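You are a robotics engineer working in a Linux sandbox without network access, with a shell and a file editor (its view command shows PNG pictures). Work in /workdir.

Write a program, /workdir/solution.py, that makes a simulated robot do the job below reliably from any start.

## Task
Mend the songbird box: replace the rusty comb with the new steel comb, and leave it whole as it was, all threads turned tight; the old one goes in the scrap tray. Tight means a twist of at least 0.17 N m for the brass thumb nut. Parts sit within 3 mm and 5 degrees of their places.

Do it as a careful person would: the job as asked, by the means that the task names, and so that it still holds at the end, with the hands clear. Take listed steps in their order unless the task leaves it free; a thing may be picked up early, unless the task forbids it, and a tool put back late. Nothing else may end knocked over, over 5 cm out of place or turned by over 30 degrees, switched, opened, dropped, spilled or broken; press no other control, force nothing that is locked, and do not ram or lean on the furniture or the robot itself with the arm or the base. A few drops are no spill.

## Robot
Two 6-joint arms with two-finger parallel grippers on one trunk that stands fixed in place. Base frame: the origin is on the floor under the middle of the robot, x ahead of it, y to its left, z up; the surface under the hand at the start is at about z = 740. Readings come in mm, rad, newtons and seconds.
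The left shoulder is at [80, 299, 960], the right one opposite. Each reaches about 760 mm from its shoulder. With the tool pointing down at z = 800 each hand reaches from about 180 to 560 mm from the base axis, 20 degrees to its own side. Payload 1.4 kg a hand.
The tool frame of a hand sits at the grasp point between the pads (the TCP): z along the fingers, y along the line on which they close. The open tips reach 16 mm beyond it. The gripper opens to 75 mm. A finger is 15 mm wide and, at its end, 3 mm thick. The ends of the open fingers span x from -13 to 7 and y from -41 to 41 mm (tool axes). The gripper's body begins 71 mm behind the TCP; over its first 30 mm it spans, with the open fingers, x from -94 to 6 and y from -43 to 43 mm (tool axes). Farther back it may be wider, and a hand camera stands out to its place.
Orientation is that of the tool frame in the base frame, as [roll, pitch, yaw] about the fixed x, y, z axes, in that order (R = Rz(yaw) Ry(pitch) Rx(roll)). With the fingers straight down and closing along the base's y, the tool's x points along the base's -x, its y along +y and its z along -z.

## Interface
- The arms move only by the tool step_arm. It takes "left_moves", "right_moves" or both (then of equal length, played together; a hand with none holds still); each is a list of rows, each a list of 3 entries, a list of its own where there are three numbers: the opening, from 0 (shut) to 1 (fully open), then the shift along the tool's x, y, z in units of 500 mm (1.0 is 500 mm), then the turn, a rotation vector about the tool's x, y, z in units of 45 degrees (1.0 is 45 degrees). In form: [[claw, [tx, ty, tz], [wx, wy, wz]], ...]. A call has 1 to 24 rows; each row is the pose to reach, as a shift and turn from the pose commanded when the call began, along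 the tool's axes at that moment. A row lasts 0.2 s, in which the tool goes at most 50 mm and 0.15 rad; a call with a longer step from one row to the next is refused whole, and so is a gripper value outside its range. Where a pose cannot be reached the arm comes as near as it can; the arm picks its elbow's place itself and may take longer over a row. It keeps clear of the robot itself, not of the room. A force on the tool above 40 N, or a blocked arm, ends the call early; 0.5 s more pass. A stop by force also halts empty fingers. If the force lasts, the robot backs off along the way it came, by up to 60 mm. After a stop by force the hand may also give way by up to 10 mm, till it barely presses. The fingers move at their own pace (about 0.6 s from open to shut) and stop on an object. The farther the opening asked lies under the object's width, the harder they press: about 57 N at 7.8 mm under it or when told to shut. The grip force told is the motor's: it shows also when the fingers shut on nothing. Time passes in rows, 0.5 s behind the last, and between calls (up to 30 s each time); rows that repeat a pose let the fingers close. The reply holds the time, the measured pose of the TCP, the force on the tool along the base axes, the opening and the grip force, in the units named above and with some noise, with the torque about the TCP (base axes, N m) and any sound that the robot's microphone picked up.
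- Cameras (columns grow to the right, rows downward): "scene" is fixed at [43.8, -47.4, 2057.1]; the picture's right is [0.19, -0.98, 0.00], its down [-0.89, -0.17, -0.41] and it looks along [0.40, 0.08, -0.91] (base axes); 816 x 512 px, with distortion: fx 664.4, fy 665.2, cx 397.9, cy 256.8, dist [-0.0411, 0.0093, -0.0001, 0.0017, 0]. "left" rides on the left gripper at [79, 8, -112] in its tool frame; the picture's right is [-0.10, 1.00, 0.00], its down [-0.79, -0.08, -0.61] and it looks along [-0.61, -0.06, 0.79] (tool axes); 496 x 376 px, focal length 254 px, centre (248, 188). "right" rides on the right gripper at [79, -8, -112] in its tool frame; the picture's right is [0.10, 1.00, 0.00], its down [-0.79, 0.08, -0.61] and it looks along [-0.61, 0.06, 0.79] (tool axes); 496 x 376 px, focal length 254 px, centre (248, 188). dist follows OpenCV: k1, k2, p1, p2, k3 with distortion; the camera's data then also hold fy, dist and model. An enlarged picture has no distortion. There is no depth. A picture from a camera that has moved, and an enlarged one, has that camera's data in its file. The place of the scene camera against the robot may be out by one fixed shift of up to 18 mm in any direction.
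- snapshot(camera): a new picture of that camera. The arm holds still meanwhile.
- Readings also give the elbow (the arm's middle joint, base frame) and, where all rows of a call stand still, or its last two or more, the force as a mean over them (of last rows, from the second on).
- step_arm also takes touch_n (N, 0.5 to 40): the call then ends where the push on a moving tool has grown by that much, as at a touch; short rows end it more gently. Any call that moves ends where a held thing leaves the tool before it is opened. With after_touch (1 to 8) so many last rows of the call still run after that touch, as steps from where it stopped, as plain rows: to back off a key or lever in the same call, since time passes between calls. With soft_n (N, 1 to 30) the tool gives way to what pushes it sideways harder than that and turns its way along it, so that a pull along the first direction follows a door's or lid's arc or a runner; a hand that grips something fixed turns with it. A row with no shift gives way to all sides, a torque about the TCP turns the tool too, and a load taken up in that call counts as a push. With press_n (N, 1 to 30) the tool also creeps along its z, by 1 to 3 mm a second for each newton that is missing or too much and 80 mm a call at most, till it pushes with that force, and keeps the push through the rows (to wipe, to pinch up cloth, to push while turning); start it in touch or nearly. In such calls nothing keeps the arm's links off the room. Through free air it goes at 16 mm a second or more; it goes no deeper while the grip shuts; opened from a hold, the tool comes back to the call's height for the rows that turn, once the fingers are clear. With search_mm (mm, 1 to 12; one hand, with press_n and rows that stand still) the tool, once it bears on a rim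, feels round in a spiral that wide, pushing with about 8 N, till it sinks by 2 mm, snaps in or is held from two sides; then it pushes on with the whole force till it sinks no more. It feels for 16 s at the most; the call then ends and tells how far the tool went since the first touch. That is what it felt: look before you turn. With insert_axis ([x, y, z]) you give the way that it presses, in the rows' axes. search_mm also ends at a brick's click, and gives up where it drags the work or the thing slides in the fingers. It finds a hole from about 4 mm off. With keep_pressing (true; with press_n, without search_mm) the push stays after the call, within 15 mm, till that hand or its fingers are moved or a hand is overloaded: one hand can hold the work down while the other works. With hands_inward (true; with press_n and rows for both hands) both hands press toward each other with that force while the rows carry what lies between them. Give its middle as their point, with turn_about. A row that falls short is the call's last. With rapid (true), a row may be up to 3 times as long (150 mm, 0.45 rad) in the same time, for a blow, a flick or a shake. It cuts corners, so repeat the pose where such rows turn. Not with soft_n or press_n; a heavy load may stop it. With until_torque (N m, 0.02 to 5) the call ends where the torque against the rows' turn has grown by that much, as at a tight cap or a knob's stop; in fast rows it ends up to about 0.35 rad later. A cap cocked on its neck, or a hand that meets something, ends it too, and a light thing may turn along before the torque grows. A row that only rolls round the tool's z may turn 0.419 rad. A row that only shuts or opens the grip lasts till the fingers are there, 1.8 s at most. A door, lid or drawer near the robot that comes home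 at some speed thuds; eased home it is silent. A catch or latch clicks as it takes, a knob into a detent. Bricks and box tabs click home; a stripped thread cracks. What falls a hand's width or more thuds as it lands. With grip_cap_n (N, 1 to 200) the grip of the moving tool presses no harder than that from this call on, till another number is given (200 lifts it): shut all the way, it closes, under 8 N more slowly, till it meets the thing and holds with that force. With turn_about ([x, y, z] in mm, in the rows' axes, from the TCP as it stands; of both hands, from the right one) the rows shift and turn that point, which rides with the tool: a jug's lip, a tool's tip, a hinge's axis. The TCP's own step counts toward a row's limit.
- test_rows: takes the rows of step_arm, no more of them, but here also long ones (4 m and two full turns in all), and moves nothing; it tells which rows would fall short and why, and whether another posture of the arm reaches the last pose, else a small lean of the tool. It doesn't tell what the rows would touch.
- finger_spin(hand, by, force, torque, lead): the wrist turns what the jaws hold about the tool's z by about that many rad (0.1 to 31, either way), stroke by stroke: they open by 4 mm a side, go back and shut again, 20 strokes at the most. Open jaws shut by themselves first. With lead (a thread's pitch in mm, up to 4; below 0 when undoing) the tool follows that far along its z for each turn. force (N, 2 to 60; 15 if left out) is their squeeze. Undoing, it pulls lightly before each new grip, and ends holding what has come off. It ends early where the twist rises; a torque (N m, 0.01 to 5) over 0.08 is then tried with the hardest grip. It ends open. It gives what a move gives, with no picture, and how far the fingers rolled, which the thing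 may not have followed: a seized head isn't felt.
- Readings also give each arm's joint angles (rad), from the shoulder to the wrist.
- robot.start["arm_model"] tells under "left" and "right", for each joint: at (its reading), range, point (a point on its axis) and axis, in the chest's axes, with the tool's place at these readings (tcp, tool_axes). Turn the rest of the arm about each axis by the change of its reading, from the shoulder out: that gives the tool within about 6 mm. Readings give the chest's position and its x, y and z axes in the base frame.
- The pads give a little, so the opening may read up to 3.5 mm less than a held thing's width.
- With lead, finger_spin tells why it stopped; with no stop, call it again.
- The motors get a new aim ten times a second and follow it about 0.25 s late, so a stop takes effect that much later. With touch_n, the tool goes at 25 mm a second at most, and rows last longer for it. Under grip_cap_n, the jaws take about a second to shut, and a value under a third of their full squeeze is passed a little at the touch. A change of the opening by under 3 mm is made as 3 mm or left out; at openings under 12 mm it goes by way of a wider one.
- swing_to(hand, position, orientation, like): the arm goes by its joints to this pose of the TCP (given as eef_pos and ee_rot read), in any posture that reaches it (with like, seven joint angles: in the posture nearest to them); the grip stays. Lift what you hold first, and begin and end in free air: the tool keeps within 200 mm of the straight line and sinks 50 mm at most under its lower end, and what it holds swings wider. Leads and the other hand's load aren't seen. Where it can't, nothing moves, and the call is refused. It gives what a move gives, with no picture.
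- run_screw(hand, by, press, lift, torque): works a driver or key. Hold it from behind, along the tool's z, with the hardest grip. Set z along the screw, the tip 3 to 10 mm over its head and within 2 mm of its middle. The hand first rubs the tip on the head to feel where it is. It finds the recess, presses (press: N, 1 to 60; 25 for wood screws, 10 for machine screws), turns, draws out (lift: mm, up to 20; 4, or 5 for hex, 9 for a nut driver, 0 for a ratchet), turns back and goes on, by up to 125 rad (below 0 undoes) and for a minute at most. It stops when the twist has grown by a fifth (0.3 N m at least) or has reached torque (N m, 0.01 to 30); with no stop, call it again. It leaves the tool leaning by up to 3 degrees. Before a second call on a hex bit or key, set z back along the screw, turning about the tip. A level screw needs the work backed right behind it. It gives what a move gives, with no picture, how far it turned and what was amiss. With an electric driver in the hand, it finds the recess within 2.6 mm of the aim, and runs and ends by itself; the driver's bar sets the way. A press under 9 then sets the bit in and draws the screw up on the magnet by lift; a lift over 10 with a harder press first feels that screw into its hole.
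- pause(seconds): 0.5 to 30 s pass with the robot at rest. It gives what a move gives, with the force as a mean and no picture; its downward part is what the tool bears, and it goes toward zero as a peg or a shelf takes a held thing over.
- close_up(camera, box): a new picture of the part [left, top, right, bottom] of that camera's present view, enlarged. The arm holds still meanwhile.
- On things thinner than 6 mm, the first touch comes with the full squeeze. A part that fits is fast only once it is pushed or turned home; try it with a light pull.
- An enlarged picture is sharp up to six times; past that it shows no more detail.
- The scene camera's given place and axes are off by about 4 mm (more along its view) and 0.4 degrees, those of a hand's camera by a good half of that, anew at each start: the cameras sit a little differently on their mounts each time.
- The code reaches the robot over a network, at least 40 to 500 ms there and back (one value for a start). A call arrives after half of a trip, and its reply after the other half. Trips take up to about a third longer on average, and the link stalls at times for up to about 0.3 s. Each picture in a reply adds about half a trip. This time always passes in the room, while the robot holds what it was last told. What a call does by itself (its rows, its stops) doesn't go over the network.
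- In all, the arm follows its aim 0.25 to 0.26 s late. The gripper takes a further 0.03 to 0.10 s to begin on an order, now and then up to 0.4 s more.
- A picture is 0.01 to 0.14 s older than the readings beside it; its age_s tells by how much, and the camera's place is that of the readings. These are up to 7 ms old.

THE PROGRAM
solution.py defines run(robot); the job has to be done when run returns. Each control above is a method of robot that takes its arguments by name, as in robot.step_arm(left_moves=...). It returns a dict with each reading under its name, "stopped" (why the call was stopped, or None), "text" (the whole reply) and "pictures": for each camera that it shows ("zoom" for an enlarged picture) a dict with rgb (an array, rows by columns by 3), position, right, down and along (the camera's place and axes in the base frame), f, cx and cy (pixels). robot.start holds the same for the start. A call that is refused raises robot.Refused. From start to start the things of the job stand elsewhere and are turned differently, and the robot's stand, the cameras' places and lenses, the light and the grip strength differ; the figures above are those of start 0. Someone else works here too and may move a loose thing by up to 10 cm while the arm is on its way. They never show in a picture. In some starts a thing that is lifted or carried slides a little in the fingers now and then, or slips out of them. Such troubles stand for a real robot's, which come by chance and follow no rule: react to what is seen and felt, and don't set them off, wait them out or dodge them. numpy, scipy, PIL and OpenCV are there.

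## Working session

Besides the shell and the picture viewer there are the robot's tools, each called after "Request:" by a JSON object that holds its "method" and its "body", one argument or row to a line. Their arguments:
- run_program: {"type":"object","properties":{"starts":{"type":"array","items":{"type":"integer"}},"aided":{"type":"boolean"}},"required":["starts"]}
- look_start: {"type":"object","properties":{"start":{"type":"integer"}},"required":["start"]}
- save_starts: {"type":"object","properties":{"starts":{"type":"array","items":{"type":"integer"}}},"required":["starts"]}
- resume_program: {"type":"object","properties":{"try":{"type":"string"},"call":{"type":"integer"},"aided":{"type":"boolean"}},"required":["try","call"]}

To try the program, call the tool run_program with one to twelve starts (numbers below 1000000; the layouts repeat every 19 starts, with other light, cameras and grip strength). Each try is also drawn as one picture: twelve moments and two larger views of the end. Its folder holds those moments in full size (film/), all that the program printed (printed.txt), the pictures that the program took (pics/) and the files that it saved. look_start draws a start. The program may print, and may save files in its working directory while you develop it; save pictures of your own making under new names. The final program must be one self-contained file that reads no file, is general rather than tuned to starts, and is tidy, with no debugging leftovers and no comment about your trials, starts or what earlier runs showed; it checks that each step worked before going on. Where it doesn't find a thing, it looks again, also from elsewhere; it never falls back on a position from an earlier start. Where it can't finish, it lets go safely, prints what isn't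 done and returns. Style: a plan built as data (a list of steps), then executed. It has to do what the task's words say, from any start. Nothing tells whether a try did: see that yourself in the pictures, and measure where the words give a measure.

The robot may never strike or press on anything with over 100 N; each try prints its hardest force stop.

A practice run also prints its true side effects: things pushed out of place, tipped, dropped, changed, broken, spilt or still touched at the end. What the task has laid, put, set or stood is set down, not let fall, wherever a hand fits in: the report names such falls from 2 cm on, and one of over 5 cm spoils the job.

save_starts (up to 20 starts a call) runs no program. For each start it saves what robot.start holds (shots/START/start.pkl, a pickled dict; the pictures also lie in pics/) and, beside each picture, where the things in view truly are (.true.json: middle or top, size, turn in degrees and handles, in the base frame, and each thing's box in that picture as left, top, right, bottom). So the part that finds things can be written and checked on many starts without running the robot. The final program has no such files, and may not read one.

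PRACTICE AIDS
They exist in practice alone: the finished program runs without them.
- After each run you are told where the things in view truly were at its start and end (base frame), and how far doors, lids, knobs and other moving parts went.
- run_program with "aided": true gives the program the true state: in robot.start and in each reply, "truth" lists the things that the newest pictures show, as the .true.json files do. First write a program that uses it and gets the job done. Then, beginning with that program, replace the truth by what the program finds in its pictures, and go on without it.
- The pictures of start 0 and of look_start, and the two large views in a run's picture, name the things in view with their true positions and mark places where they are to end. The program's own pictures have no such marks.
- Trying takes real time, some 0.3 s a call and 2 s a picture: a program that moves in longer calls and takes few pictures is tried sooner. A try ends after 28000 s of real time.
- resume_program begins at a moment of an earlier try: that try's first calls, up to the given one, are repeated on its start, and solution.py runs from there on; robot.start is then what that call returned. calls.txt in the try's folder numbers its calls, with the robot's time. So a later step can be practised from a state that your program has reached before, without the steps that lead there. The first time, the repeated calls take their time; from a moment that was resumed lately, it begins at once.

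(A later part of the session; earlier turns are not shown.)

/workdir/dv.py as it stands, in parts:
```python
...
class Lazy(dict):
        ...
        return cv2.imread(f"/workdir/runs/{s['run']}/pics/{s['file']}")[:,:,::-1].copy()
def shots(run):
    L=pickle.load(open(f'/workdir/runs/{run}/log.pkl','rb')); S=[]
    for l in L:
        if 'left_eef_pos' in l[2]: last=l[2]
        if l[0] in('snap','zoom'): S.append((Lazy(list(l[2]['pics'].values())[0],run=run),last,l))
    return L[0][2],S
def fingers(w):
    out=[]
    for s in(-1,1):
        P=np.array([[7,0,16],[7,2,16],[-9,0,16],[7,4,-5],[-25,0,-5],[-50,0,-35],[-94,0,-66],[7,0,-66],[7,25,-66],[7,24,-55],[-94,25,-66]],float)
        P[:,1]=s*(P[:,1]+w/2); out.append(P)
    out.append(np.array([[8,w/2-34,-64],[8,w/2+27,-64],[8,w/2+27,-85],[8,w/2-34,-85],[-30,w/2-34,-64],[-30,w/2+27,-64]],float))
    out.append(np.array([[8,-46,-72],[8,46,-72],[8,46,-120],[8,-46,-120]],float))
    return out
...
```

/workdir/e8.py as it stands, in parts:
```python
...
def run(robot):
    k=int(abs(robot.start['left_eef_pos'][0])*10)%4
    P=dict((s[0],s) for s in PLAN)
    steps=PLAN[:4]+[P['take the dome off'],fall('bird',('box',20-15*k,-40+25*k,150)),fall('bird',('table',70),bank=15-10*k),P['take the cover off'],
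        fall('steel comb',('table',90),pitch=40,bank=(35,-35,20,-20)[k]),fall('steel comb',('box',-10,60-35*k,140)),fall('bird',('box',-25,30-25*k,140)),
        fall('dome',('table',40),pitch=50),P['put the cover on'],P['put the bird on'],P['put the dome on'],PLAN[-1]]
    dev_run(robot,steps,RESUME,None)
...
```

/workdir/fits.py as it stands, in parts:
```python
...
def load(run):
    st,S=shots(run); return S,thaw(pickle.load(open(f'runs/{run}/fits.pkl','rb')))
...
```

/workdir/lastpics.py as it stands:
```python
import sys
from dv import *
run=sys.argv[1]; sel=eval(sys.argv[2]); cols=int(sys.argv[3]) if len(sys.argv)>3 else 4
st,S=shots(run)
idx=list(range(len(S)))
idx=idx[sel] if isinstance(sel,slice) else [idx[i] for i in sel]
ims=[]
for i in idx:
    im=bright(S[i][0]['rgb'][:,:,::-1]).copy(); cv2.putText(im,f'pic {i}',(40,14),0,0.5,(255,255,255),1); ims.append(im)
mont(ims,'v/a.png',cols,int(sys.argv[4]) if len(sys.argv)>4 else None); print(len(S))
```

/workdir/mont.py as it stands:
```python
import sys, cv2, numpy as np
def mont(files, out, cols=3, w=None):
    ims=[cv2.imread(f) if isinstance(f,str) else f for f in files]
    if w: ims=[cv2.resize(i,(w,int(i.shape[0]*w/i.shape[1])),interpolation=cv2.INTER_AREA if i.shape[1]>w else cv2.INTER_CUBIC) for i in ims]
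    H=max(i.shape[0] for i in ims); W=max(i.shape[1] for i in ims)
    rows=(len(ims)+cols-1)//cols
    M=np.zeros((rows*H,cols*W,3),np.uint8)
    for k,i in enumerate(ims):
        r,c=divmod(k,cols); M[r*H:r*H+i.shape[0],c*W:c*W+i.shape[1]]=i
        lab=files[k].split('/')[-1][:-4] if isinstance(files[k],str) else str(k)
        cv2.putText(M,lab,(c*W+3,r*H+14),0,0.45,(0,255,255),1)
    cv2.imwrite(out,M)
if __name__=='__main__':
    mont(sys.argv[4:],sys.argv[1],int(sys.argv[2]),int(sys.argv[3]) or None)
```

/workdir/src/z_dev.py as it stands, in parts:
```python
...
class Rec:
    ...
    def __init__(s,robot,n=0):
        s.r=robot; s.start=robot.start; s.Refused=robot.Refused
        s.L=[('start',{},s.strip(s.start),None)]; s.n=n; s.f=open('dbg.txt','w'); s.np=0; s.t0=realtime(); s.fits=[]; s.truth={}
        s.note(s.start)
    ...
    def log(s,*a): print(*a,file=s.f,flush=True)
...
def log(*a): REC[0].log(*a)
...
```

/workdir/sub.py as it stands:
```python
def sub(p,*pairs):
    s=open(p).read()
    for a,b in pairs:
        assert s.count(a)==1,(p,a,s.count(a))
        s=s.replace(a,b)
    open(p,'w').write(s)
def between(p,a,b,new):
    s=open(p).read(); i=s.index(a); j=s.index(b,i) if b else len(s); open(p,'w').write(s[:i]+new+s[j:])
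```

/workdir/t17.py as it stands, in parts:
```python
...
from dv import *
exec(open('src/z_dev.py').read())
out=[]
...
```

Request:
{"method": "run_program", "body": {
  "starts": [0,1,4,9],
  "aided": true
}}

```text
start 0: the program crashed; ended at 0 s after 0 calls; force stops 0; side effects: none; picture: runs/027_start0/film.png
truly, at the start (base frame, mm): songbird box middle [530.0, 190.0, 800.0], turned -90.0 degrees; steel comb middle [621.0, 390.0, 752.0], turned -130.0 degrees; walnut cover middle [530.0, 190.0, 808.0], turned -90.0 degrees; clear dome middle [530.0, 190.0, 882.0], turned -90.0 degrees; yellow bird middle [530.0, 194.0, 871.0], turned -90.0 degrees; scrap tray top [592.0, -16.0, 744.0], turned -95.0 degrees; scrap tray middle [592.0, -16.0, 751.0], turned -95.0 degrees
truly, at the end (base frame, mm): songbird box middle [530.0, 190.0, 800.0], turned -90.0 degrees; steel comb middle [621.0, 390.0, 752.0], turned -130.0 degrees; walnut cover middle [530.0, 190.0, 808.0], turned -90.0 degrees; clear dome middle [530.0, 190.0, 882.0], turned -90.0 degrees; yellow bird middle [530.0, 194.0, 871.0], turned -90.0 degrees; scrap tray top [592.0, -16.0, 744.0], turned -95.0 degrees; scrap tray middle [592.0, -16.0, 751.0], turned -95.0 degrees
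Traceback (most recent call last):
  File "solution.py", line 1987, in run
    dev_run(robot,steps,RESUME,None)
    ~~~~~~~^^^^^^^^^^^^^^^^^^^^^^^^^
  File "solution.py", line 1943, in dev_run
    rec=REC[0]=Rec(robot); job=Job(rec)
               ~~~^^^^^^^
  File "solution.py", line 1870, in __init__
    s.L=[('start',{},s.strip(s.start),None)]; s.n=n; s.f=open('dbg.txt','w'); s.np=0; s.t0=realtime(); s.fits=[]; s.truth={}
                     ~~~~~~~^^^^^^^^^
  File "solution.py", line 1876, in strip
    d={k:v for k,v in r.items() if k!='pictures'}; d['pics']={c:{**{k:v for k,v in p.items() if k!='rgb'},'file':f'{getattr(s,"n",0):03d}_{c}.png'} for c,p in r.get('pictures',{}).items()}; return d
                                                                                                                   ^^^^^^^^^^^^^^^^^^^^^^
TypeError: unsupported format string passed to function.__format__

start 1: the program crashed; ended at 0 s after 0 calls; force stops 0; side effects: none; picture: runs/027_start1/film.png
truly, at the start (base frame, mm): songbird box middle [530.0, 140.0, 800.0], turned -90.0 degrees; steel comb middle [655.0, 306.0, 746.0], turned 74.0 degrees; walnut cover middle [530.0, 140.0, 808.0], turned -90.0 degrees; clear dome middle [530.0, 140.0, 882.0], turned -90.0 degrees; yellow bird middle [530.0, 144.0, 871.0], turned -90.0 degrees; scrap tray top [610.0, -45.0, 744.0], turned -93.0 degrees; scrap tray middle [610.0, -45.0, 751.0], turned -93.0 degrees
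truly, at the end (base frame, mm): songbird box middle [530.0, 140.0, 800.0], turned -90.0 degrees; steel comb middle [655.0, 306.0, 746.0], turned 74.0 degrees; walnut cover middle [530.0, 140.0, 808.0], turned -90.0 degrees; clear dome middle [530.0, 140.0, 882.0], turned -90.0 degrees; yellow bird middle [530.0, 144.0, 871.0], turned -90.0 degrees; scrap tray top [610.0, -45.0, 744.0], turned -93.0 degrees; scrap tray middle [610.0, -45.0, 751.0], turned -93.0 degrees
Traceback (most recent call last):
  File "solution.py", line 1987, in run
    dev_run(robot,steps,RESUME,None)
    ~~~~~~~^^^^^^^^^^^^^^^^^^^^^^^^^
  File "solution.py", line 1943, in dev_run
    rec=REC[0]=Rec(robot); job=Job(rec)
               ~~~^^^^^^^
  File "solution.py", line 1870, in __init__
    s.L=[('start',{},s.strip(s.start),None)]; s.n=n; s.f=open('dbg.txt','w'); s.np=0; s.t0=realtime(); s.fits=[]; s.truth={}
                     ~~~~~~~^^^^^^^^^
  File "solution.py", line 1876, in strip
    d={k:v for k,v in r.items() if k!='pictures'}; d['pics']={c:{**{k:v for k,v in p.items() if k!='rgb'},'file':f'{getattr(s,"n",0):03d}_{c}.png'} for c,p in r.get('pictures',{}).items()}; return d
                                                                                                                   ^^^^^^^^^^^^^^^^^^^^^^
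TypeError: unsupported format string passed to function.__format__

start 4: the program crashed; ended at 0 s after 0 calls; force stops 0; side effects: none; picture: runs/027_start4/film.png
truly, at the start (base frame, mm): songbird box middle [480.0, 190.0, 800.0], turned -90.0 degrees; steel comb middle [519.0, 401.0, 752.0], turned 47.0 degrees; walnut cover middle [480.0, 190.0, 808.0], turned -90.0 degrees; clear dome middle [480.0, 190.0, 882.0], turned -90.0 degrees; yellow bird middle [480.0, 194.0, 871.0], turned -90.0 degrees; scrap tray top [565.0, -21.0, 744.0], turned -86.0 degrees; scrap tray middle [565.0, -21.0, 751.0], turned -86.0 degrees; spares board middle [553.0, 435.0, 746.0], turned -61.0 degrees
truly, at the end (base frame, mm): songbird box middle [480.0, 190.0, 800.0], turned -90.0 degrees; steel comb middle [519.0, 401.0, 752.0], turned 47.0 degrees; walnut cover middle [480.0, 190.0, 808.0], turned -90.0 degrees; clear dome middle [480.0, 190.0, 882.0], turned -90.0 degrees; yellow bird middle [480.0, 194.0, 871.0], turned -90.0 degrees; scrap tray top [565.0, -21.0, 744.0], turned -86.0 degrees; scrap tray middle [565.0, -21.0, 751.0], turned -86.0 degrees; spares board middle [553.0, 435.0, 746.0], turned -61.0 degrees
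Traceback (most recent call last):
  File "solution.py", line 1987, in run
    dev_run(robot,steps,RESUME,None)
    ~~~~~~~^^^^^^^^^^^^^^^^^^^^^^^^^
  File "solution.py", line 1943, in dev_run
    rec=REC[0]=Rec(robot); job=Job(rec)
               ~~~^^^^^^^
  File "solution.py", line 1870, in __init__
    s.L=[('start',{},s.strip(s.start),None)]; s.n=n; s.f=open('dbg.txt','w'); s.np=0; s.t0=realtime(); s.fits=[]; s.truth={}
                     ~~~~~~~^^^^^^^^^
  File "solution.py", line 1876, in strip
    d={k:v for k,v in r.items() if k!='pictures'}; d['pics']={c:{**{k:v for k,v in p.items() if k!='rgb'},'file':f'{getattr(s,"n",0):03d}_{c}.png'} for c,p in r.get('pictures',{}).items()}; return d
                                                                                                                   ^^^^^^^^^^^^^^^^^^^^^^
TypeError: unsupported format string passed to function.__format__

start 9: the program crashed; ended at 0 s after 0 calls; force stops 0; side effects: none; picture: runs/027_start9/film.png
truly, at the start (base frame, mm): songbird box middle [480.0, 240.0, 800.0], turned -90.0 degrees; steel comb middle [636.0, 504.0, 752.0], turned 59.0 degrees; walnut cover middle [480.0, 240.0, 808.0], turned -90.0 degrees; clear dome middle [480.0, 240.0, 882.0], turned -90.0 degrees; yellow bird middle [480.0, 244.0, 871.0], turned -90.0 degrees; scrap tray top [567.0, 57.0, 744.0], turned -102.0 degrees; scrap tray middle [567.0, 57.0, 751.0], turned -102.0 degrees; spares board middle [587.0, 465.0, 746.0], turned -114.0 degrees
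truly, at the end (base frame, mm): songbird box middle [480.0, 240.0, 800.0], turned -90.0 degrees; steel comb middle [636.0, 504.0, 752.0], turned 59.0 degrees; walnut cover middle [480.0, 240.0, 808.0], turned -90.0 degrees; clear dome middle [480.0, 240.0, 882.0], turned -90.0 degrees; yellow bird middle [480.0, 244.0, 871.0], turned -90.0 degrees; scrap tray top [567.0, 57.0, 744.0], turned -102.0 degrees; scrap tray middle [567.0, 57.0, 751.0], turned -102.0 degrees; spares board middle [587.0, 465.0, 746.0], turned -114.0 degrees
Traceback (most recent call last):
  File "solution.py", line 1987, in run
    dev_run(robot,steps,RESUME,None)
    ~~~~~~~^^^^^^^^^^^^^^^^^^^^^^^^^
  File "solution.py", line 1943, in dev_run
    rec=REC[0]=Rec(robot); job=Job(rec)
               ~~~^^^^^^^
  File "solution.py", line 1870, in __init__
    s.L=[('start',{},s.strip(s.start),None)]; s.n=n; s.f=open('dbg.txt','w'); s.np=0; s.t0=realtime(); s.fits=[]; s.truth={}
                     ~~~~~~~^^^^^^^^^
  File "solution.py", line 1876, in strip
    d={k:v for k,v in r.items() if k!='pictures'}; d['pics']={c:{**{k:v for k,v in p.items() if k!='rgb'},'file':f'{getattr(s,"n",0):03d}_{c}.png'} for c,p in r.get('pictures',{}).items()}; return d
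                                                                                                                   ^^^^^^^^^^^^^^^^^^^^^^
TypeError: unsupported format string passed to function.__format__
```

```bash
cd /workdir; python - <<'EOF'
from sub import sub
sub('src/z_dev.py',("s.r=robot; s.start=robot.start; s.Refused=robot.Refused","s.r=robot; s.start=robot.start; s.Refused=robot.Refused; s.n=n"))
EOF
ls runs/026_start128/pics | head -8 | tr '\n' ' '; head -12 runs/026_start128/calls.txt | cut -c1-100; ls runs/023*/pics | head -5; grep -h "== step" runs/023*/dbg.txt | head -2
cat src/[a-y]_*.py src/z_dev.py e8.py > solution.py; python - <<'EOF'
import solution as S,pickle,os
os.chdir('/tmp')
class R:
    start=pickle.load(open('/workdir/shots/0/start.pkl','rb')); Refused=Exception
    def step_arm(s,**k): raise SystemExit('first call ok')
S.run(R())
EOF
```

```text
000_left.json 000_left.png 000_right.json 000_right.png 000_scene.json 000_scene.png 005_left.json 005_left.png 1 2.0 s step_arm
2 5.4 s step_arm
3 6.9 s step_arm
4 7.1 s snapshot
5 7.4 s close_up
6 10.0 s step_arm
7 12.8 s step_arm
8 12.9 s snapshot
9 15.0 s close_up
10 16.2 s close_up
11 17.4 s close_up
12 18.7 s close_up
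362_zoom.json
362_zoom.png
364_zoom.json
364_zoom.png
369_left.json
== step 12 at call 315 real 0s cpu 0s: put the bar on
== step 12r317 at call 317 real 6s cpu 1s: recoverfirst call ok
```

```bash
cd /workdir; ls runs/026_start128/pics | grep png | head -14 | tr '\n' ' '; echo; grep -v step_arm runs/026_start128/calls.txt | head -12 | tr '\n' ';'; echo; ls runs/026_start128/pics | grep png | tail -3;  grep -v step_arm runs/026_start128/calls.txt | tail -3; ls runs/023*/pics | grep png | head -5 | tr '\n' ' '; grep -v step_arm runs/023*/calls.txt | awk '$1>310' | head -5; cat runs/026_start128/pics/005_left.json
```

```text
000_left.png 000_right.png 000_scene.png 005_left.png 006_zoom.png 010_left.png 011_zoom.png 012_zoom.png 013_zoom.png 014_zoom.png 016_zoom.png 017_zoom.png 020_zoom.png 023_left.png 
4 7.1 s snapshot;5 7.4 s close_up;8 12.9 s snapshot;9 15.0 s close_up;10 16.2 s close_up;11 17.4 s close_up;12 18.7 s close_up;13 19.8 s close_up;14 21.1 s close_up;16 25.2 s close_up;18 30.3 s snapshot;20 36.1 s snapshot;
997_zoom.png
998_zoom.png
999_zoom.png
1048 1746.4 s close_up
1049 1747.3 s close_up
1050 1748.1 s close_up
362_zoom.png 364_zoom.png 369_left.png 370_zoom.png 372_zoom.png 314 572.9 s snapshot
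315 573.3 s close_up
317 578.2 s close_up
322 586.7 s snapshot
323 587.9 s close_up
{"position": [242.9, 365.3, 1012.8], "right": [-0.6955, 0.7185, -0.0017], "down": [0.5675, 0.5508, 0.612], "along": [0.4406, 0.4247, -0.7908], "f": 253.8, "cx": 248.0, "cy": 188.0, "age_s": 0.039}
```

```bash
cd /workdir; python - <<'EOF'
from sub import sub,between
sub('src/z_dev.py',(''',\'file\':f\'{getattr(s,"n",0):03d}_{c}.png\'}''','}'))
between('dv.py','def shots(run):','def fingers','''def loadlog(run):
    import os
    L=pickle.load(open(f'/workdir/runs/{run}/log.pkl','rb')); snaps=[l for l in L if l[0] in('snap','zoom')]
    files=sorted([f for f in os.listdir(f'/workdir/runs/{run}/pics') if f.endswith('.png')],key=lambda f:int(f.split('_')[0]))
    for l,f in zip(snaps[::-1],files[::-1]):
        for c in l[2]['pics']: l[2]['pics'][c]=Lazy(l[2]['pics'][c],run=run,file=f)
    return L
def shots(run):
    L=loadlog(run); S=[]
    for l in L:
        if 'left_eef_pos' in l[2]: last=l[2]
        if l[0] in('snap','zoom'): S.append((list(l[2]['pics'].values())[0],last,l))
    return L[0][2],S
''')
EOF
python - <<'EOF'
from dv import *
st,S=shots('026_start128')
for i in (0,50,200,len(S)-1):
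    p=S[i][0]; print(p['file'],np.abs(p['rgb'].astype(int)-cv2.imread(f"runs/026_start128/pics/{p['file']}")[:,:,::-1]).max())
EOF
cat src/[a-y]_*.py src/z_dev.py e8.py > solution.py; python -c "import solution"
```

```text
005_left.png 0
120_zoom.png 0
663_zoom.png 0
1116_zoom.png 0
```

Request:
{"method": "run_program", "body": {
  "starts": [0,1,4,9],
  "aided": true
}}

```text
start 0: the program ran to its end; ended at 245 s after 136 calls; force stops 0; side effects: none; picture: runs/028_start0/film.png
truly, at the start (base frame, mm): songbird box middle [530.0, 190.0, 800.0], turned -90.0 degrees; steel comb middle [621.0, 390.0, 752.0], turned -130.0 degrees; walnut cover middle [530.0, 190.0, 808.0], turned -90.0 degrees; clear dome middle [530.0, 190.0, 882.0], turned -90.0 degrees; yellow bird middle [530.0, 194.0, 871.0], turned -90.0 degrees; scrap tray top [592.0, -16.0, 744.0], turned -95.0 degrees; scrap tray middle [592.0, -16.0, 751.0], turned -95.0 degrees
truly, at the end (base frame, mm): songbird box middle [530.0, 190.0, 800.0], turned -90.0 degrees; steel comb middle [621.0, 390.0, 752.0], turned -130.0 degrees; walnut cover middle [530.0, 190.0, 808.0], turned -90.0 degrees; clear dome middle [364.0, 148.0, 788.0], turned -117.0 degrees; yellow bird middle [610.0, -22.0, 752.0], turned -129.0 degrees; scrap tray top [592.0, -16.0, 744.0], turned -95.0 degrees; spares board middle [611.0, 437.0, 746.0], turned -94.0 degrees
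fall bird ('box', 20, -40, 150) None 0: the bird slipped out of the fingers
fall bird ('box', 20, -40, 150) None 0: the bird lies where the fingers can't take it
fall bird ('box', 20, -40, 150) None 0: the bird lies where the fingers can't take it
fall bird ('box', 20, -40, 150) None 0: the bird lies where the fingers can't take it
fall bird ('box', 20, -40, 150) None 0: the bird lies where the fingers can't take it
fall bird ('box', 20, -40, 150) None 0: the bird lies where the fingers can't take it
NOT DONE fall bird ('box', 20, -40, 150) None 0

start 1: the program ran to its end; ended at 1428 s after 525 calls; force stops 0; side effects: none; picture: runs/028_start1/film.png
truly, at the start (base frame, mm): songbird box middle [530.0, 140.0, 800.0], turned -90.0 degrees; steel comb middle [655.0, 306.0, 746.0], turned 74.0 degrees; walnut cover middle [530.0, 140.0, 808.0], turned -90.0 degrees; clear dome middle [530.0, 140.0, 882.0], turned -90.0 degrees; yellow bird middle [530.0, 144.0, 871.0], turned -90.0 degrees; scrap tray top [610.0, -45.0, 744.0], turned -93.0 degrees; scrap tray middle [610.0, -45.0, 751.0], turned -93.0 degrees
truly, at the end (base frame, mm): songbird box middle [529.0, 140.0, 800.0], turned -90.0 degrees; steel comb middle [655.0, 306.0, 746.0], turned 74.0 degrees; walnut cover middle [529.0, 140.0, 808.0], turned -90.0 degrees; clear dome middle [358.0, 92.0, 788.0], turned -126.0 degrees; yellow bird middle [542.0, 172.0, 845.0], turned -94.0 degrees; scrap tray top [610.0, -45.0, 744.0], turned -93.0 degrees; spares board middle [573.0, 370.0, 746.0], turned -110.0 degrees
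fall bird ('box', -25, 35, 150) None 0: the bird slipped out of the fingers
fall bird ('box', -25, 35, 150) None 0: the bird is nowhere to be seen
fall bird ('box', -25, 35, 150) None 0: the bird lies where the fingers can't take it
fall bird ('box', -25, 35, 150) None 0: the bird lies where the fingers can't take it
fall bird ('box', -25, 35, 150) None 0: the bird lies where the fingers can't take it
fall bird ('box', -25, 35, 150) None 0: the bird is nowhere to be seen
NOT DONE fall bird ('box', -25, 35, 150) None 0

start 4: the program ran to its end; ended at 684 s after 258 calls; force stops 0; side effects: none; picture: runs/028_start4/film.png
truly, at the start (base frame, mm): songbird box middle [480.0, 190.0, 800.0], turned -90.0 degrees; steel comb middle [519.0, 401.0, 752.0], turned 47.0 degrees; walnut cover middle [480.0, 190.0, 808.0], turned -90.0 degrees; clear dome middle [480.0, 190.0, 882.0], turned -90.0 degrees; yellow bird middle [480.0, 194.0, 871.0], turned -90.0 degrees; scrap tray top [565.0, -21.0, 744.0], turned -86.0 degrees; scrap tray middle [565.0, -21.0, 751.0], turned -86.0 degrees; spares board middle [553.0, 435.0, 746.0], turned -61.0 degrees
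truly, at the end (base frame, mm): songbird box middle [480.0, 190.0, 800.0], turned -90.0 degrees; steel comb middle [519.0, 401.0, 752.0], turned 47.0 degrees; walnut cover middle [480.0, 190.0, 808.0], turned -90.0 degrees; clear dome middle [315.0, 132.0, 788.0], turned -122.0 degrees; yellow bird middle [550.0, 76.0, 748.0], turned -129.0 degrees; scrap tray top [565.0, -22.0, 744.0], turned -86.0 degrees; spares board middle [553.0, 435.0, 746.0], turned -61.0 degrees
fall bird ('box', 20, -40, 150) None 0: the bird slipped out of the fingers
fall bird ('box', 20, -40, 150) None 0: the bird lies where the fingers can't take it
fall bird ('box', 20, -40, 150) None 0: the bird lies where the fingers can't take it
fall bird ('box', 20, -40, 150) None 0: the bird lies where the fingers can't take it
fall bird ('box', 20, -40, 150) None 0: the bird lies where the fingers can't take it
fall bird ('box', 20, -40, 150) None 0: the bird lies where the fingers can't take it
NOT DONE fall bird ('box', 20, -40, 150) None 0

start 9: the program ran to its end; ended at 339 s after 186 calls; force stops 5, the hardest at 45 N; side effects: none; picture: runs/028_start9/film.png
truly, at the start (base frame, mm): songbird box middle [480.0, 240.0, 800.0], turned -90.0 degrees; steel comb middle [636.0, 504.0, 752.0], turned 59.0 degrees; walnut cover middle [480.0, 240.0, 808.0], turned -90.0 degrees; clear dome middle [480.0, 240.0, 882.0], turned -90.0 degrees; yellow bird middle [480.0, 244.0, 871.0], turned -90.0 degrees; scrap tray top [567.0, 57.0, 744.0], turned -102.0 degrees; scrap tray middle [567.0, 57.0, 751.0], turned -102.0 degrees; spares board middle [587.0, 465.0, 746.0], turned -114.0 degrees
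truly, at the end (base frame, mm): songbird box middle [481.0, 240.0, 800.0], turned -90.0 degrees; steel comb middle [636.0, 504.0, 752.0], turned 59.0 degrees; walnut cover middle [482.0, 241.0, 808.0], turned -90.0 degrees; clear dome middle [469.0, 440.0, 788.0], turned -72.0 degrees; yellow bird middle [365.0, 235.0, 748.0], turned -141.0 degrees; scrap tray top [567.0, 57.0, 744.0], turned -102.0 degrees; spares board middle [587.0, 465.0, 746.0], turned -114.0 degrees
fall bird ('box', -10, 10, 150) None 0: the bird slipped out of the fingers
fall bird ('box', -10, 10, 150) None 0: the fingers missed the bird
fall bird ('box', -10, 10, 150) None 0: the fingers missed the bird
fall bird ('box', -10, 10, 150) None 0: the fingers missed the bird
fall bird ('box', -10, 10, 150) None 0: the fingers missed the bird
fall bird ('box', -10, 10, 150) None 0: the fingers missed the bird
NOT DONE fall bird ('box', -10, 10, 150) None 0
```

```bash
cd /workdir; for s in 0 1 4 9; do echo "--- $s"; grep -n "BELIEF\|TROUBLE\|== step 5" runs/028_start$s/dbg.txt | cut -c1-190 | head -9; done; grep -n -A45 "BELIEF" runs/028_start9/dbg.txt | grep -v guess | cut -c1-210 | head -42
```

```text
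--- 0
95:== step 5 at call 54 real 125s cpu 14s: fall bird ('box', 20, -40, 150) None 0
120:!! TROUBLE fall bird ('box', 20, -40, 150) None 0 the bird slipped out of the fingers
121:== step 5r81 at call 81 real 175s cpu 16s: recover
178:   BELIEF bird (634,-35,751,-27|95) TRUTH [('songbird box', [530.0, 190.0, 800.0], -90.0, 0), ('yellow bird', [610.0, -22.0, 752.0], -129.0, 95), ('songbird leaflet', [809.0, 266.0, 873.
179:!! TROUBLE fall bird ('box', 20, -40, 150) None 0 the bird lies where the fingers can't take it
180:== step 5r92 at call 92 real 213s cpu 29s: recover
221:   BELIEF bird (634,-28,752,-26|95) TRUTH [('songbird box', [530.0, 190.0, 800.0], -90.0, 0), ('yellow bird', [610.0, -22.0, 752.0], -129.0, 95), ('songbird leaflet', [809.0, 266.0, 873.
222:!! TROUBLE fall bird ('box', 20, -40, 150) None 0 the bird lies where the fingers can't take it
223:== step 5r102 at call 102 real 244s cpu 39s: recover
--- 1
150:== step 5 at call 68 real 165s cpu 24s: fall bird ('box', -25, 35, 150) None 0
170:!! TROUBLE fall bird ('box', -25, 35, 150) None 0 the bird slipped out of the fingers
171:== step 5r90 at call 90 real 230s cpu 27s: recover
1209:!! TROUBLE fall bird ('box', -25, 35, 150) None 0 the bird is nowhere to be seen
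1210:== step 5r190 at call 190 real 748s cpu 250s: recover
2258:   BELIEF bird (514,169,845,16|88) TRUTH [('songbird box', [529.0, 140.0, 800.0], -90.0, 0), ('yellow bird', [542.0, 172.0, 845.0], -94.0, 89), ('songbird leaflet', [822.0, 211.0, 873.0
2259:!! TROUBLE fall bird ('box', -25, 35, 150) None 0 the bird lies where the fingers can't take it
2260:== step 5r292 at call 292 real 1221s cpu 465s: recover
2439:   BELIEF bird (515,169,845,16|88) TRUTH [('songbird box', [529.0, 140.0, 800.0], -90.0, 0), ('yellow bird', [542.0, 172.0, 845.0], -94.0, 89), ('songbird leaflet', [822.0, 211.0, 873.0
--- 4
103:== step 5 at call 56 real 149s cpu 19s: fall bird ('box', 20, -40, 150) None 0
119:!! TROUBLE fall bird ('box', 20, -40, 150) None 0 the bird slipped out of the fingers
120:== step 5r74 at call 74 real 200s cpu 21s: recover
401:   BELIEF bird (545,108,751,-49|95) TRUTH [('songbird box', [480.0, 190.0, 800.0], -90.0, 0), ('yellow bird', [550.0, 76.0, 748.0], -129.0, 95), ('songbird leaflet', [762.0, 173.0, 873.0
402:!! TROUBLE fall bird ('box', 20, -40, 150) None 0 the bird lies where the fingers can't take it
403:== step 5r103 at call 103 real 338s cpu 72s: recover
870:   BELIEF bird (545,108,751,-48|95) TRUTH [('songbird box', [480.0, 190.0, 800.0], -90.0, 0), ('yellow bird', [550.0, 76.0, 748.0], -129.0, 95), ('songbird leaflet', [762.0, 173.0, 873.0
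871:!! TROUBLE fall bird ('box', 20, -40, 150) None 0 the bird lies where the fingers can't take it
872:== step 5r148 at call 148 real 566s cpu 162s: recover
--- 9
88:== step 5 at call 49 real 112s cpu 14s: fall bird ('box', -10, 10, 150) None 0
106:!! TROUBLE fall bird ('box', -10, 10, 150) None 0 the bird slipped out of the fingers
107:== step 5r69 at call 69 real 158s cpu 15s: recover
262:   BELIEF bird (349,248,751,-38|95) TRUTH [('songbird box', [479.0, 240.0, 800.0], -90.0, 0), ('yellow bird', [360.0, 233.0, 748.0], -119.0, 95), ('songbird leaflet', [776.0, 155.0, 873.
275:!! TROUBLE fall bird ('box', -10, 10, 150) None 0 the fingers missed the bird
276:== step 5r102 at call 102 real 264s cpu 47s: recover
315:   BELIEF bird (352,248,752,-40|95) TRUTH [('songbird box', [480.0, 240.0, 800.0], -90.0, 0), ('yellow bird', [361.0, 234.0, 748.0], -121.0, 95), ('songbird leaflet', [776.0, 155.0, 873.
328:!! TROUBLE fall bird ('box', -10, 10, 150) None 0 the fingers missed the bird
329:== step 5r122 at call 122 real 333s cpu 62s: recover
262:   BELIEF bird (349,248,751,-38|95) TRUTH [('songbird box', [479.0, 240.0, 800.0], -90.0, 0), ('yellow bird', [360.0, 233.0, 748.0], -119.0, 95), ('songbird leaflet', [776.0, 155.0, 873.0], -89.0, 0)]
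263-#91 15r  t=160 p=[348.2, 235.7, 809.4] F=[-2.4, 1.6, 0.5] Tz=0.02 w=31.0 
264-  sight bird fit19 pic[45] share=0.73 n=331 d=[-0.91 -0.03 -0.23  0.27  0.07 -0.08]
265-#93 5r  t=162 p=[347.4, 235.5, 780.2] F=[-0.7, 0.1, -0.3] Tz=0.03 w=31.0 
266-  sight bird fit20 pic[46] share=0.69 n=364 d=[-0.05 -0.07 -0.32 -0.04  0.11 -0.04]
267-#95 5r  t=164 p=[349.0, 237.8, 776.0] F=[-7.7, 1.2, 12.5] Tz=-0.39 w=31.0 
268-  sight bird fit21 pic[47] share=0.66 n=338 d=[ 0.28  0.63 -0.38 -0.05  0.11 -0.12]
269-#97 2r  t=165 p=[349.1, 237.5, 775.5] F=[-10.7, 1.6, 18.5] Tz=-0.49 w=31.2 
270-#98 2r  t=166 p=[349.5, 237.8, 775.2] F=[-14.2, 2.2, 24.3] Tz=-0.6 w=31.3 
271-#99 2r  t=167 p=[348.5, 238.1, 771.3] F=[-15.9, 2.8, 29.1] Tz=-0.67 w=31.5 
272-#100 2r  t=168 p=[349.3, 239.7, 777.5] F=[-0.6, -1.5, 2.6] Tz=0.05 w=31.0 stops so far: 1, the hardest at 42 N | stopped in row 2 (left hand): the force on the tool passed its limit at 42 N (the readings ar
273-#101 2r  t=169 p=[350.8, 236.5, 774.7] F=[-5.8, -1.5, 11.6] Tz=-0.35 w=31.2 stops so far: 1, the hardest at 42 N
274-#102 3r  t=170 p=[358.3, 245.7, 779.8] F=[-4.3, 2.7, 12.6] Tz=0.0 w=0.0 stops so far: 1, the hardest at 42 N
275-!! TROUBLE fall bird ('box', -10, 10, 150) None 0 the fingers missed the bird
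276-== step 5r102 at call 102 real 264s cpu 47s: recover
277-#103 5r  t=172 p=[359.4, 248.0, 780.4] F=[-3.2, 0.9, 4.6] Tz=-0.19 w=0.0 stops so far: 1, the hardest at 42 N
278-#104 3r  t=174 p=[358.4, 249.1, 777.9] F=[-1.3, 0.8, 3.2] Tz=0.04 w=27.9 stops so far: 1, the hardest at 42 N
279-#105 9r  t=176 p=[358.0, 249.6, 828.3] F=[-0.6, 0.3, -2.8] Tz=-0.05 w=28.1 stops so far: 1, the hardest at 42 N
280-#106 11r  t=179 p=[285.2, 272.8, 972.4] F=[-0.2, -0.6, -1.3] Tz=0.01 w=0.0 stops so far: 1, the hardest at 42 N
297-#109 10r  t=193 p=[327.7, 232.1, 827.6] F=[0.4, 0.5, 1.1] Tz=-0.04 w=0.0 stops so far: 1, the hardest at 42 N
--
315:   BELIEF bird (352,248,752,-40|95) TRUTH [('songbird box', [480.0, 240.0, 800.0], -90.0, 0), ('yellow bird', [361.0, 234.0, 748.0], -121.0, 95), ('songbird leaflet', [776.0, 155.0, 873.0], -89.0, 0)]
316-#111 15r  t=200 p=[347.8, 235.8, 802.3] F=[0.2, -0.2, 0.5] Tz=0.03 w=31.0 stops so far: 1, the hardest at 42 N
317-  sight bird fit23 pic[51] share=0.72 n=336 d=[-0.42 -0.15 -0.29  0.22  0.05 -0.21]
318-#113 4r  t=201 p=[346.6, 236.2, 774.2] F=[1.0, 1.3, 2.9] Tz=-0.02 w=31.0 stops so far: 1, the hardest at 42 N
319-  sight bird fit24 pic[52] share=0.65 n=362 d=[ 0.14 -0.33  0.13 -0.04  0.06 -0.05]
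320-#115 4r  t=203 p=[348.0, 238.1, 773.0] F=[-10.2, 0.9, 15.5] Tz=-0.42 w=31.0 stops so far: 1, the hardest at 42 N
321-  sight bird fit25 pic[53] share=0.64 n=360 d=[ 0.2   0.63 -0.43 -0.06  0.1  -0.11]
322-#117 2r  t=204 p=[348.2, 238.2, 772.5] F=[-12.6, 1.9, 20.0] Tz=-0.59 w=31.0 stops so far: 1, the hardest at 42 N
323-#118 2r  t=205 p=[348.5, 238.6, 772.1] F=[-17.6, 1.8, 25.9] Tz=-0.69 w=31.2 stops so far: 1, the hardest at 42 N
324-#119 2r  t=206 p=[346.9, 239.4, 769.7] F=[-19.2, 1.1, 30.0] Tz=-0.75 w=31.3 stops so far: 1, the hardest at 42 N
325-#120 2r  t=207 p=[345.6, 241.8, 776.1] F=[0.5, -1.5, 1.8] Tz=0.05 w=31.0 stops so far: 2, the hardest at 44 N | stopped in row 2 (left hand): the force on the tool passed its limit at 44 N (the readings are
326-#121 2r  t=208 p=[348.5, 238.6, 773.7] F=[-7.9, -1.5, 11.1] Tz=-0.38 w=31.0 stops so far: 2, the hardest at 44 N
327-#122 3r  t=209 p=[353.2, 243.9, 775.6] F=[-5.4, 1.7, 10.4] Tz=-0.13 w=0.0 stops so far: 2, the hardest at 44 N
328-!! TROUBLE fall bird ('box', -10, 10, 150) None 0 the fingers missed the bird
329-== step 5r122 at call 122 real 333s cpu 62s: recover
330-#123 4r  t=211 p=[354.2, 245.6, 775.9] F=[-1.6, 0.2, 3.8] Tz=-0.1 w=0.0 stops so far: 2, the hardest at 44 N
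331-#124 3r  t=212 p=[349.9, 240.0, 773.2] F=[-2.9, -1.5, 3.7] Tz=-0.22 w=27.9 stops so far: 2, the hardest at 44 N
332-#125 9r  t=215 p=[351.6, 240.2, 825.0] F=[-0.6, 0.4, -1.2] Tz=0.01 w=28.1 stops so far: 2, the hardest at 44 N
333-#126 11r  t=218 p=[289.1, 272.6, 973.2] F=[-0.6, -0.2, -1.4] Tz=-0.03 w=0.0 stops so far: 2, the hardest at 44 N
350-#129 10r  t=232 p=[332.5, 234.1, 828.5] F=[0.2, 0.6, 0.6] Tz=0.01 w=0.0 stops so far: 2, the hardest at 44 N
--
```

```bash
cd /workdir; ls runs/028_start9/film | tr '\n' ' '; python lastpics.py 028_start9 "[44,45,47]" 3 560; cp v/a.png v/b.png;  python lastpics.py 028_start1 "[-1,-2,-3]" 3 560; python - <<'EOF'
import cv2,numpy as np
from mont import mont
import glob
ims=[cv2.imread(f) for s in (0,1,4,9) for f in sorted(glob.glob(f'runs/028_start{s}/film/*'))[-2:-1]]
ims.append(cv2.imread(sorted(glob.glob('runs/028_start9/film/*'))[6])); ims.append(cv2.imread(sorted(glob.glob('runs/028_start9/film/*'))[7]))
mont(ims,'v/c.png',2,900)
EOF
```

```text
00_0s.png 01_16s.png 02_37s.png 03_64s.png 04_86s.png 05_104s.png 06_130s.png 07_160s.png 08_193s.png 09_244s.png 10_294s.png 11_339s.png 72
399
```

View /workdir/v/c.png

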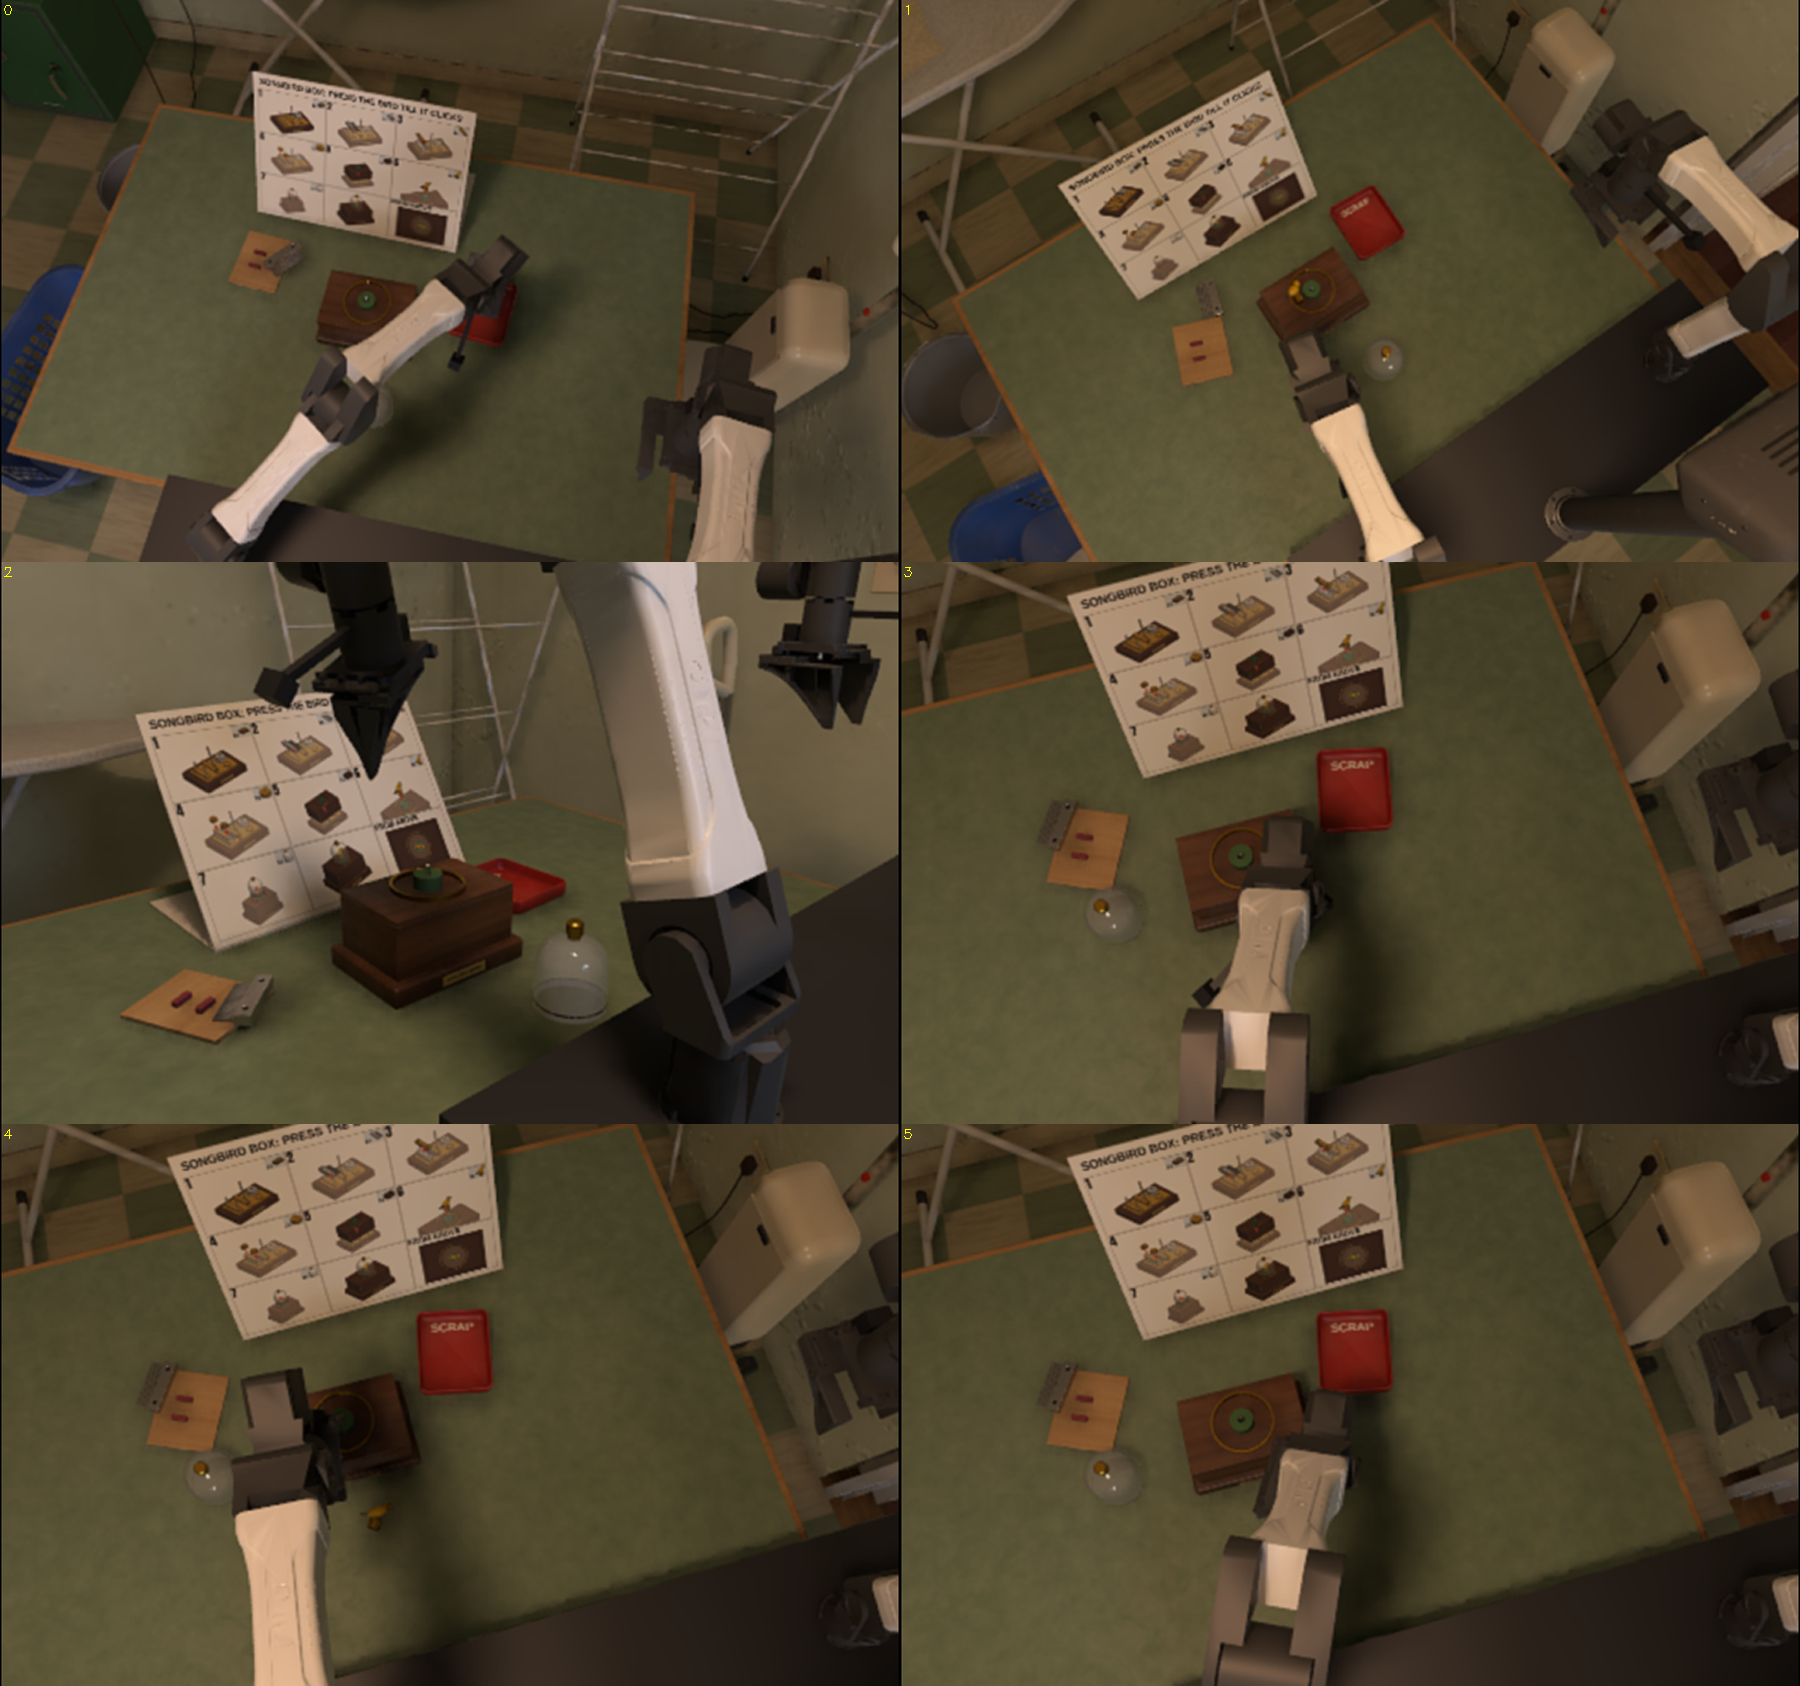

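```bash
cd /workdir; for r in runs/02[1456]_start*; do awk -v r=$(basename $r) '/^#/{p2=p; p=$0} /TROUBLE.*(slipped|not where)/{match(p,/p=\[[^]]*\]/); a=substr(p,RSTART,RLENGTH); match(p2,/p=\[[^]]*\]/); b=substr(p2,RSTART,RLENGTH); print r, substr($0,12,75), b, a; f=1} f&&/sight/{f=0}' $r/dbg.txt; done | cut -c1-170
```

```text
021_start102 put the bar on the bar is not where it was p=[529.6, 192.9, 821.4] p=[352.4, 330.4, 805.2]
021_start102 put the bar on the bar is not where it was p=[394.5, 354.8, 851.2] p=[441.3, 335.5, 798.4]
024_start107 put the steel comb on the steel comb slipped out of the fingers p=[267.5, 396.6, 787.1] p=[267.3, 396.7, 787.2]
024_start107 turn the far nut on tight the far nut is not where it was p=[475.8, 295.9, 828.6] p=[294.4, 151.9, 806.7]
024_start107 turn the near nut on tight the near nut slipped out of the fingers p=[336.9, 212.2, 872.8] p=[336.9, 212.6, 872.6]
024_start108 put the cover on the cover slipped out of the fingers p=[372.6, 393.1, 851.2] p=[372.5, 393.0, 851.0]
024_start110 put the bar on the bar is not where it was p=[286.1, 242.8, 801.8] p=[286.0, 242.7, 801.9]
025_start114 take the near nut off the near nut is not where it was p=[459.4, 295.8, 806.6] p=[462.5, 295.0, 774.8]
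025_start119 put the steel comb on the steel comb slipped out of the fingers p=[567.3, 355.1, 848.5] p=[567.3, 355.0, 848.6]
025_start120 turn the near nut on tight the near nut is not where it was p=[482.0, -27.8, 777.6] p=[464.5, -34.2, 764.2]
025_start122 turn the near nut on tight the near nut is not where it was p=[515.9, 62.6, 939.1] p=[471.2, -35.6, 778.3]
025_start125 turn the far nut on tight the far nut is not where it was p=[528.2, 246.0, 832.0] p=[378.6, -67.0, 814.8]
026_start126 take the cover off the cover slipped out of the fingers p=[476.7, 239.8, 876.5] p=[475.5, 239.8, 876.6]
026_start127 turn the near nut on tight the near nut is not where it was p=[554.5, 195.8, 849.1] p=[399.8, -67.3, 812.2]
026_start128 put the dome on the dome is not where it was p=[359.1, 147.9, 886.0] p=[359.3, 147.9, 886.0]
026_start131 put the dome on the dome slipped out of the fingers p=[353.1, 159.1, 995.4] p=[353.1, 159.1, 995.4]
026_start135 take the far nut off the far nut slipped out of the fingers p=[551.0, 196.8, 856.3] p=[551.0, 196.5, 856.3]
026_start135 take the bar off the bar slipped out of the fingers p=[527.5, 246.9, 865.8] p=[527.7, 246.5, 866.4]
```

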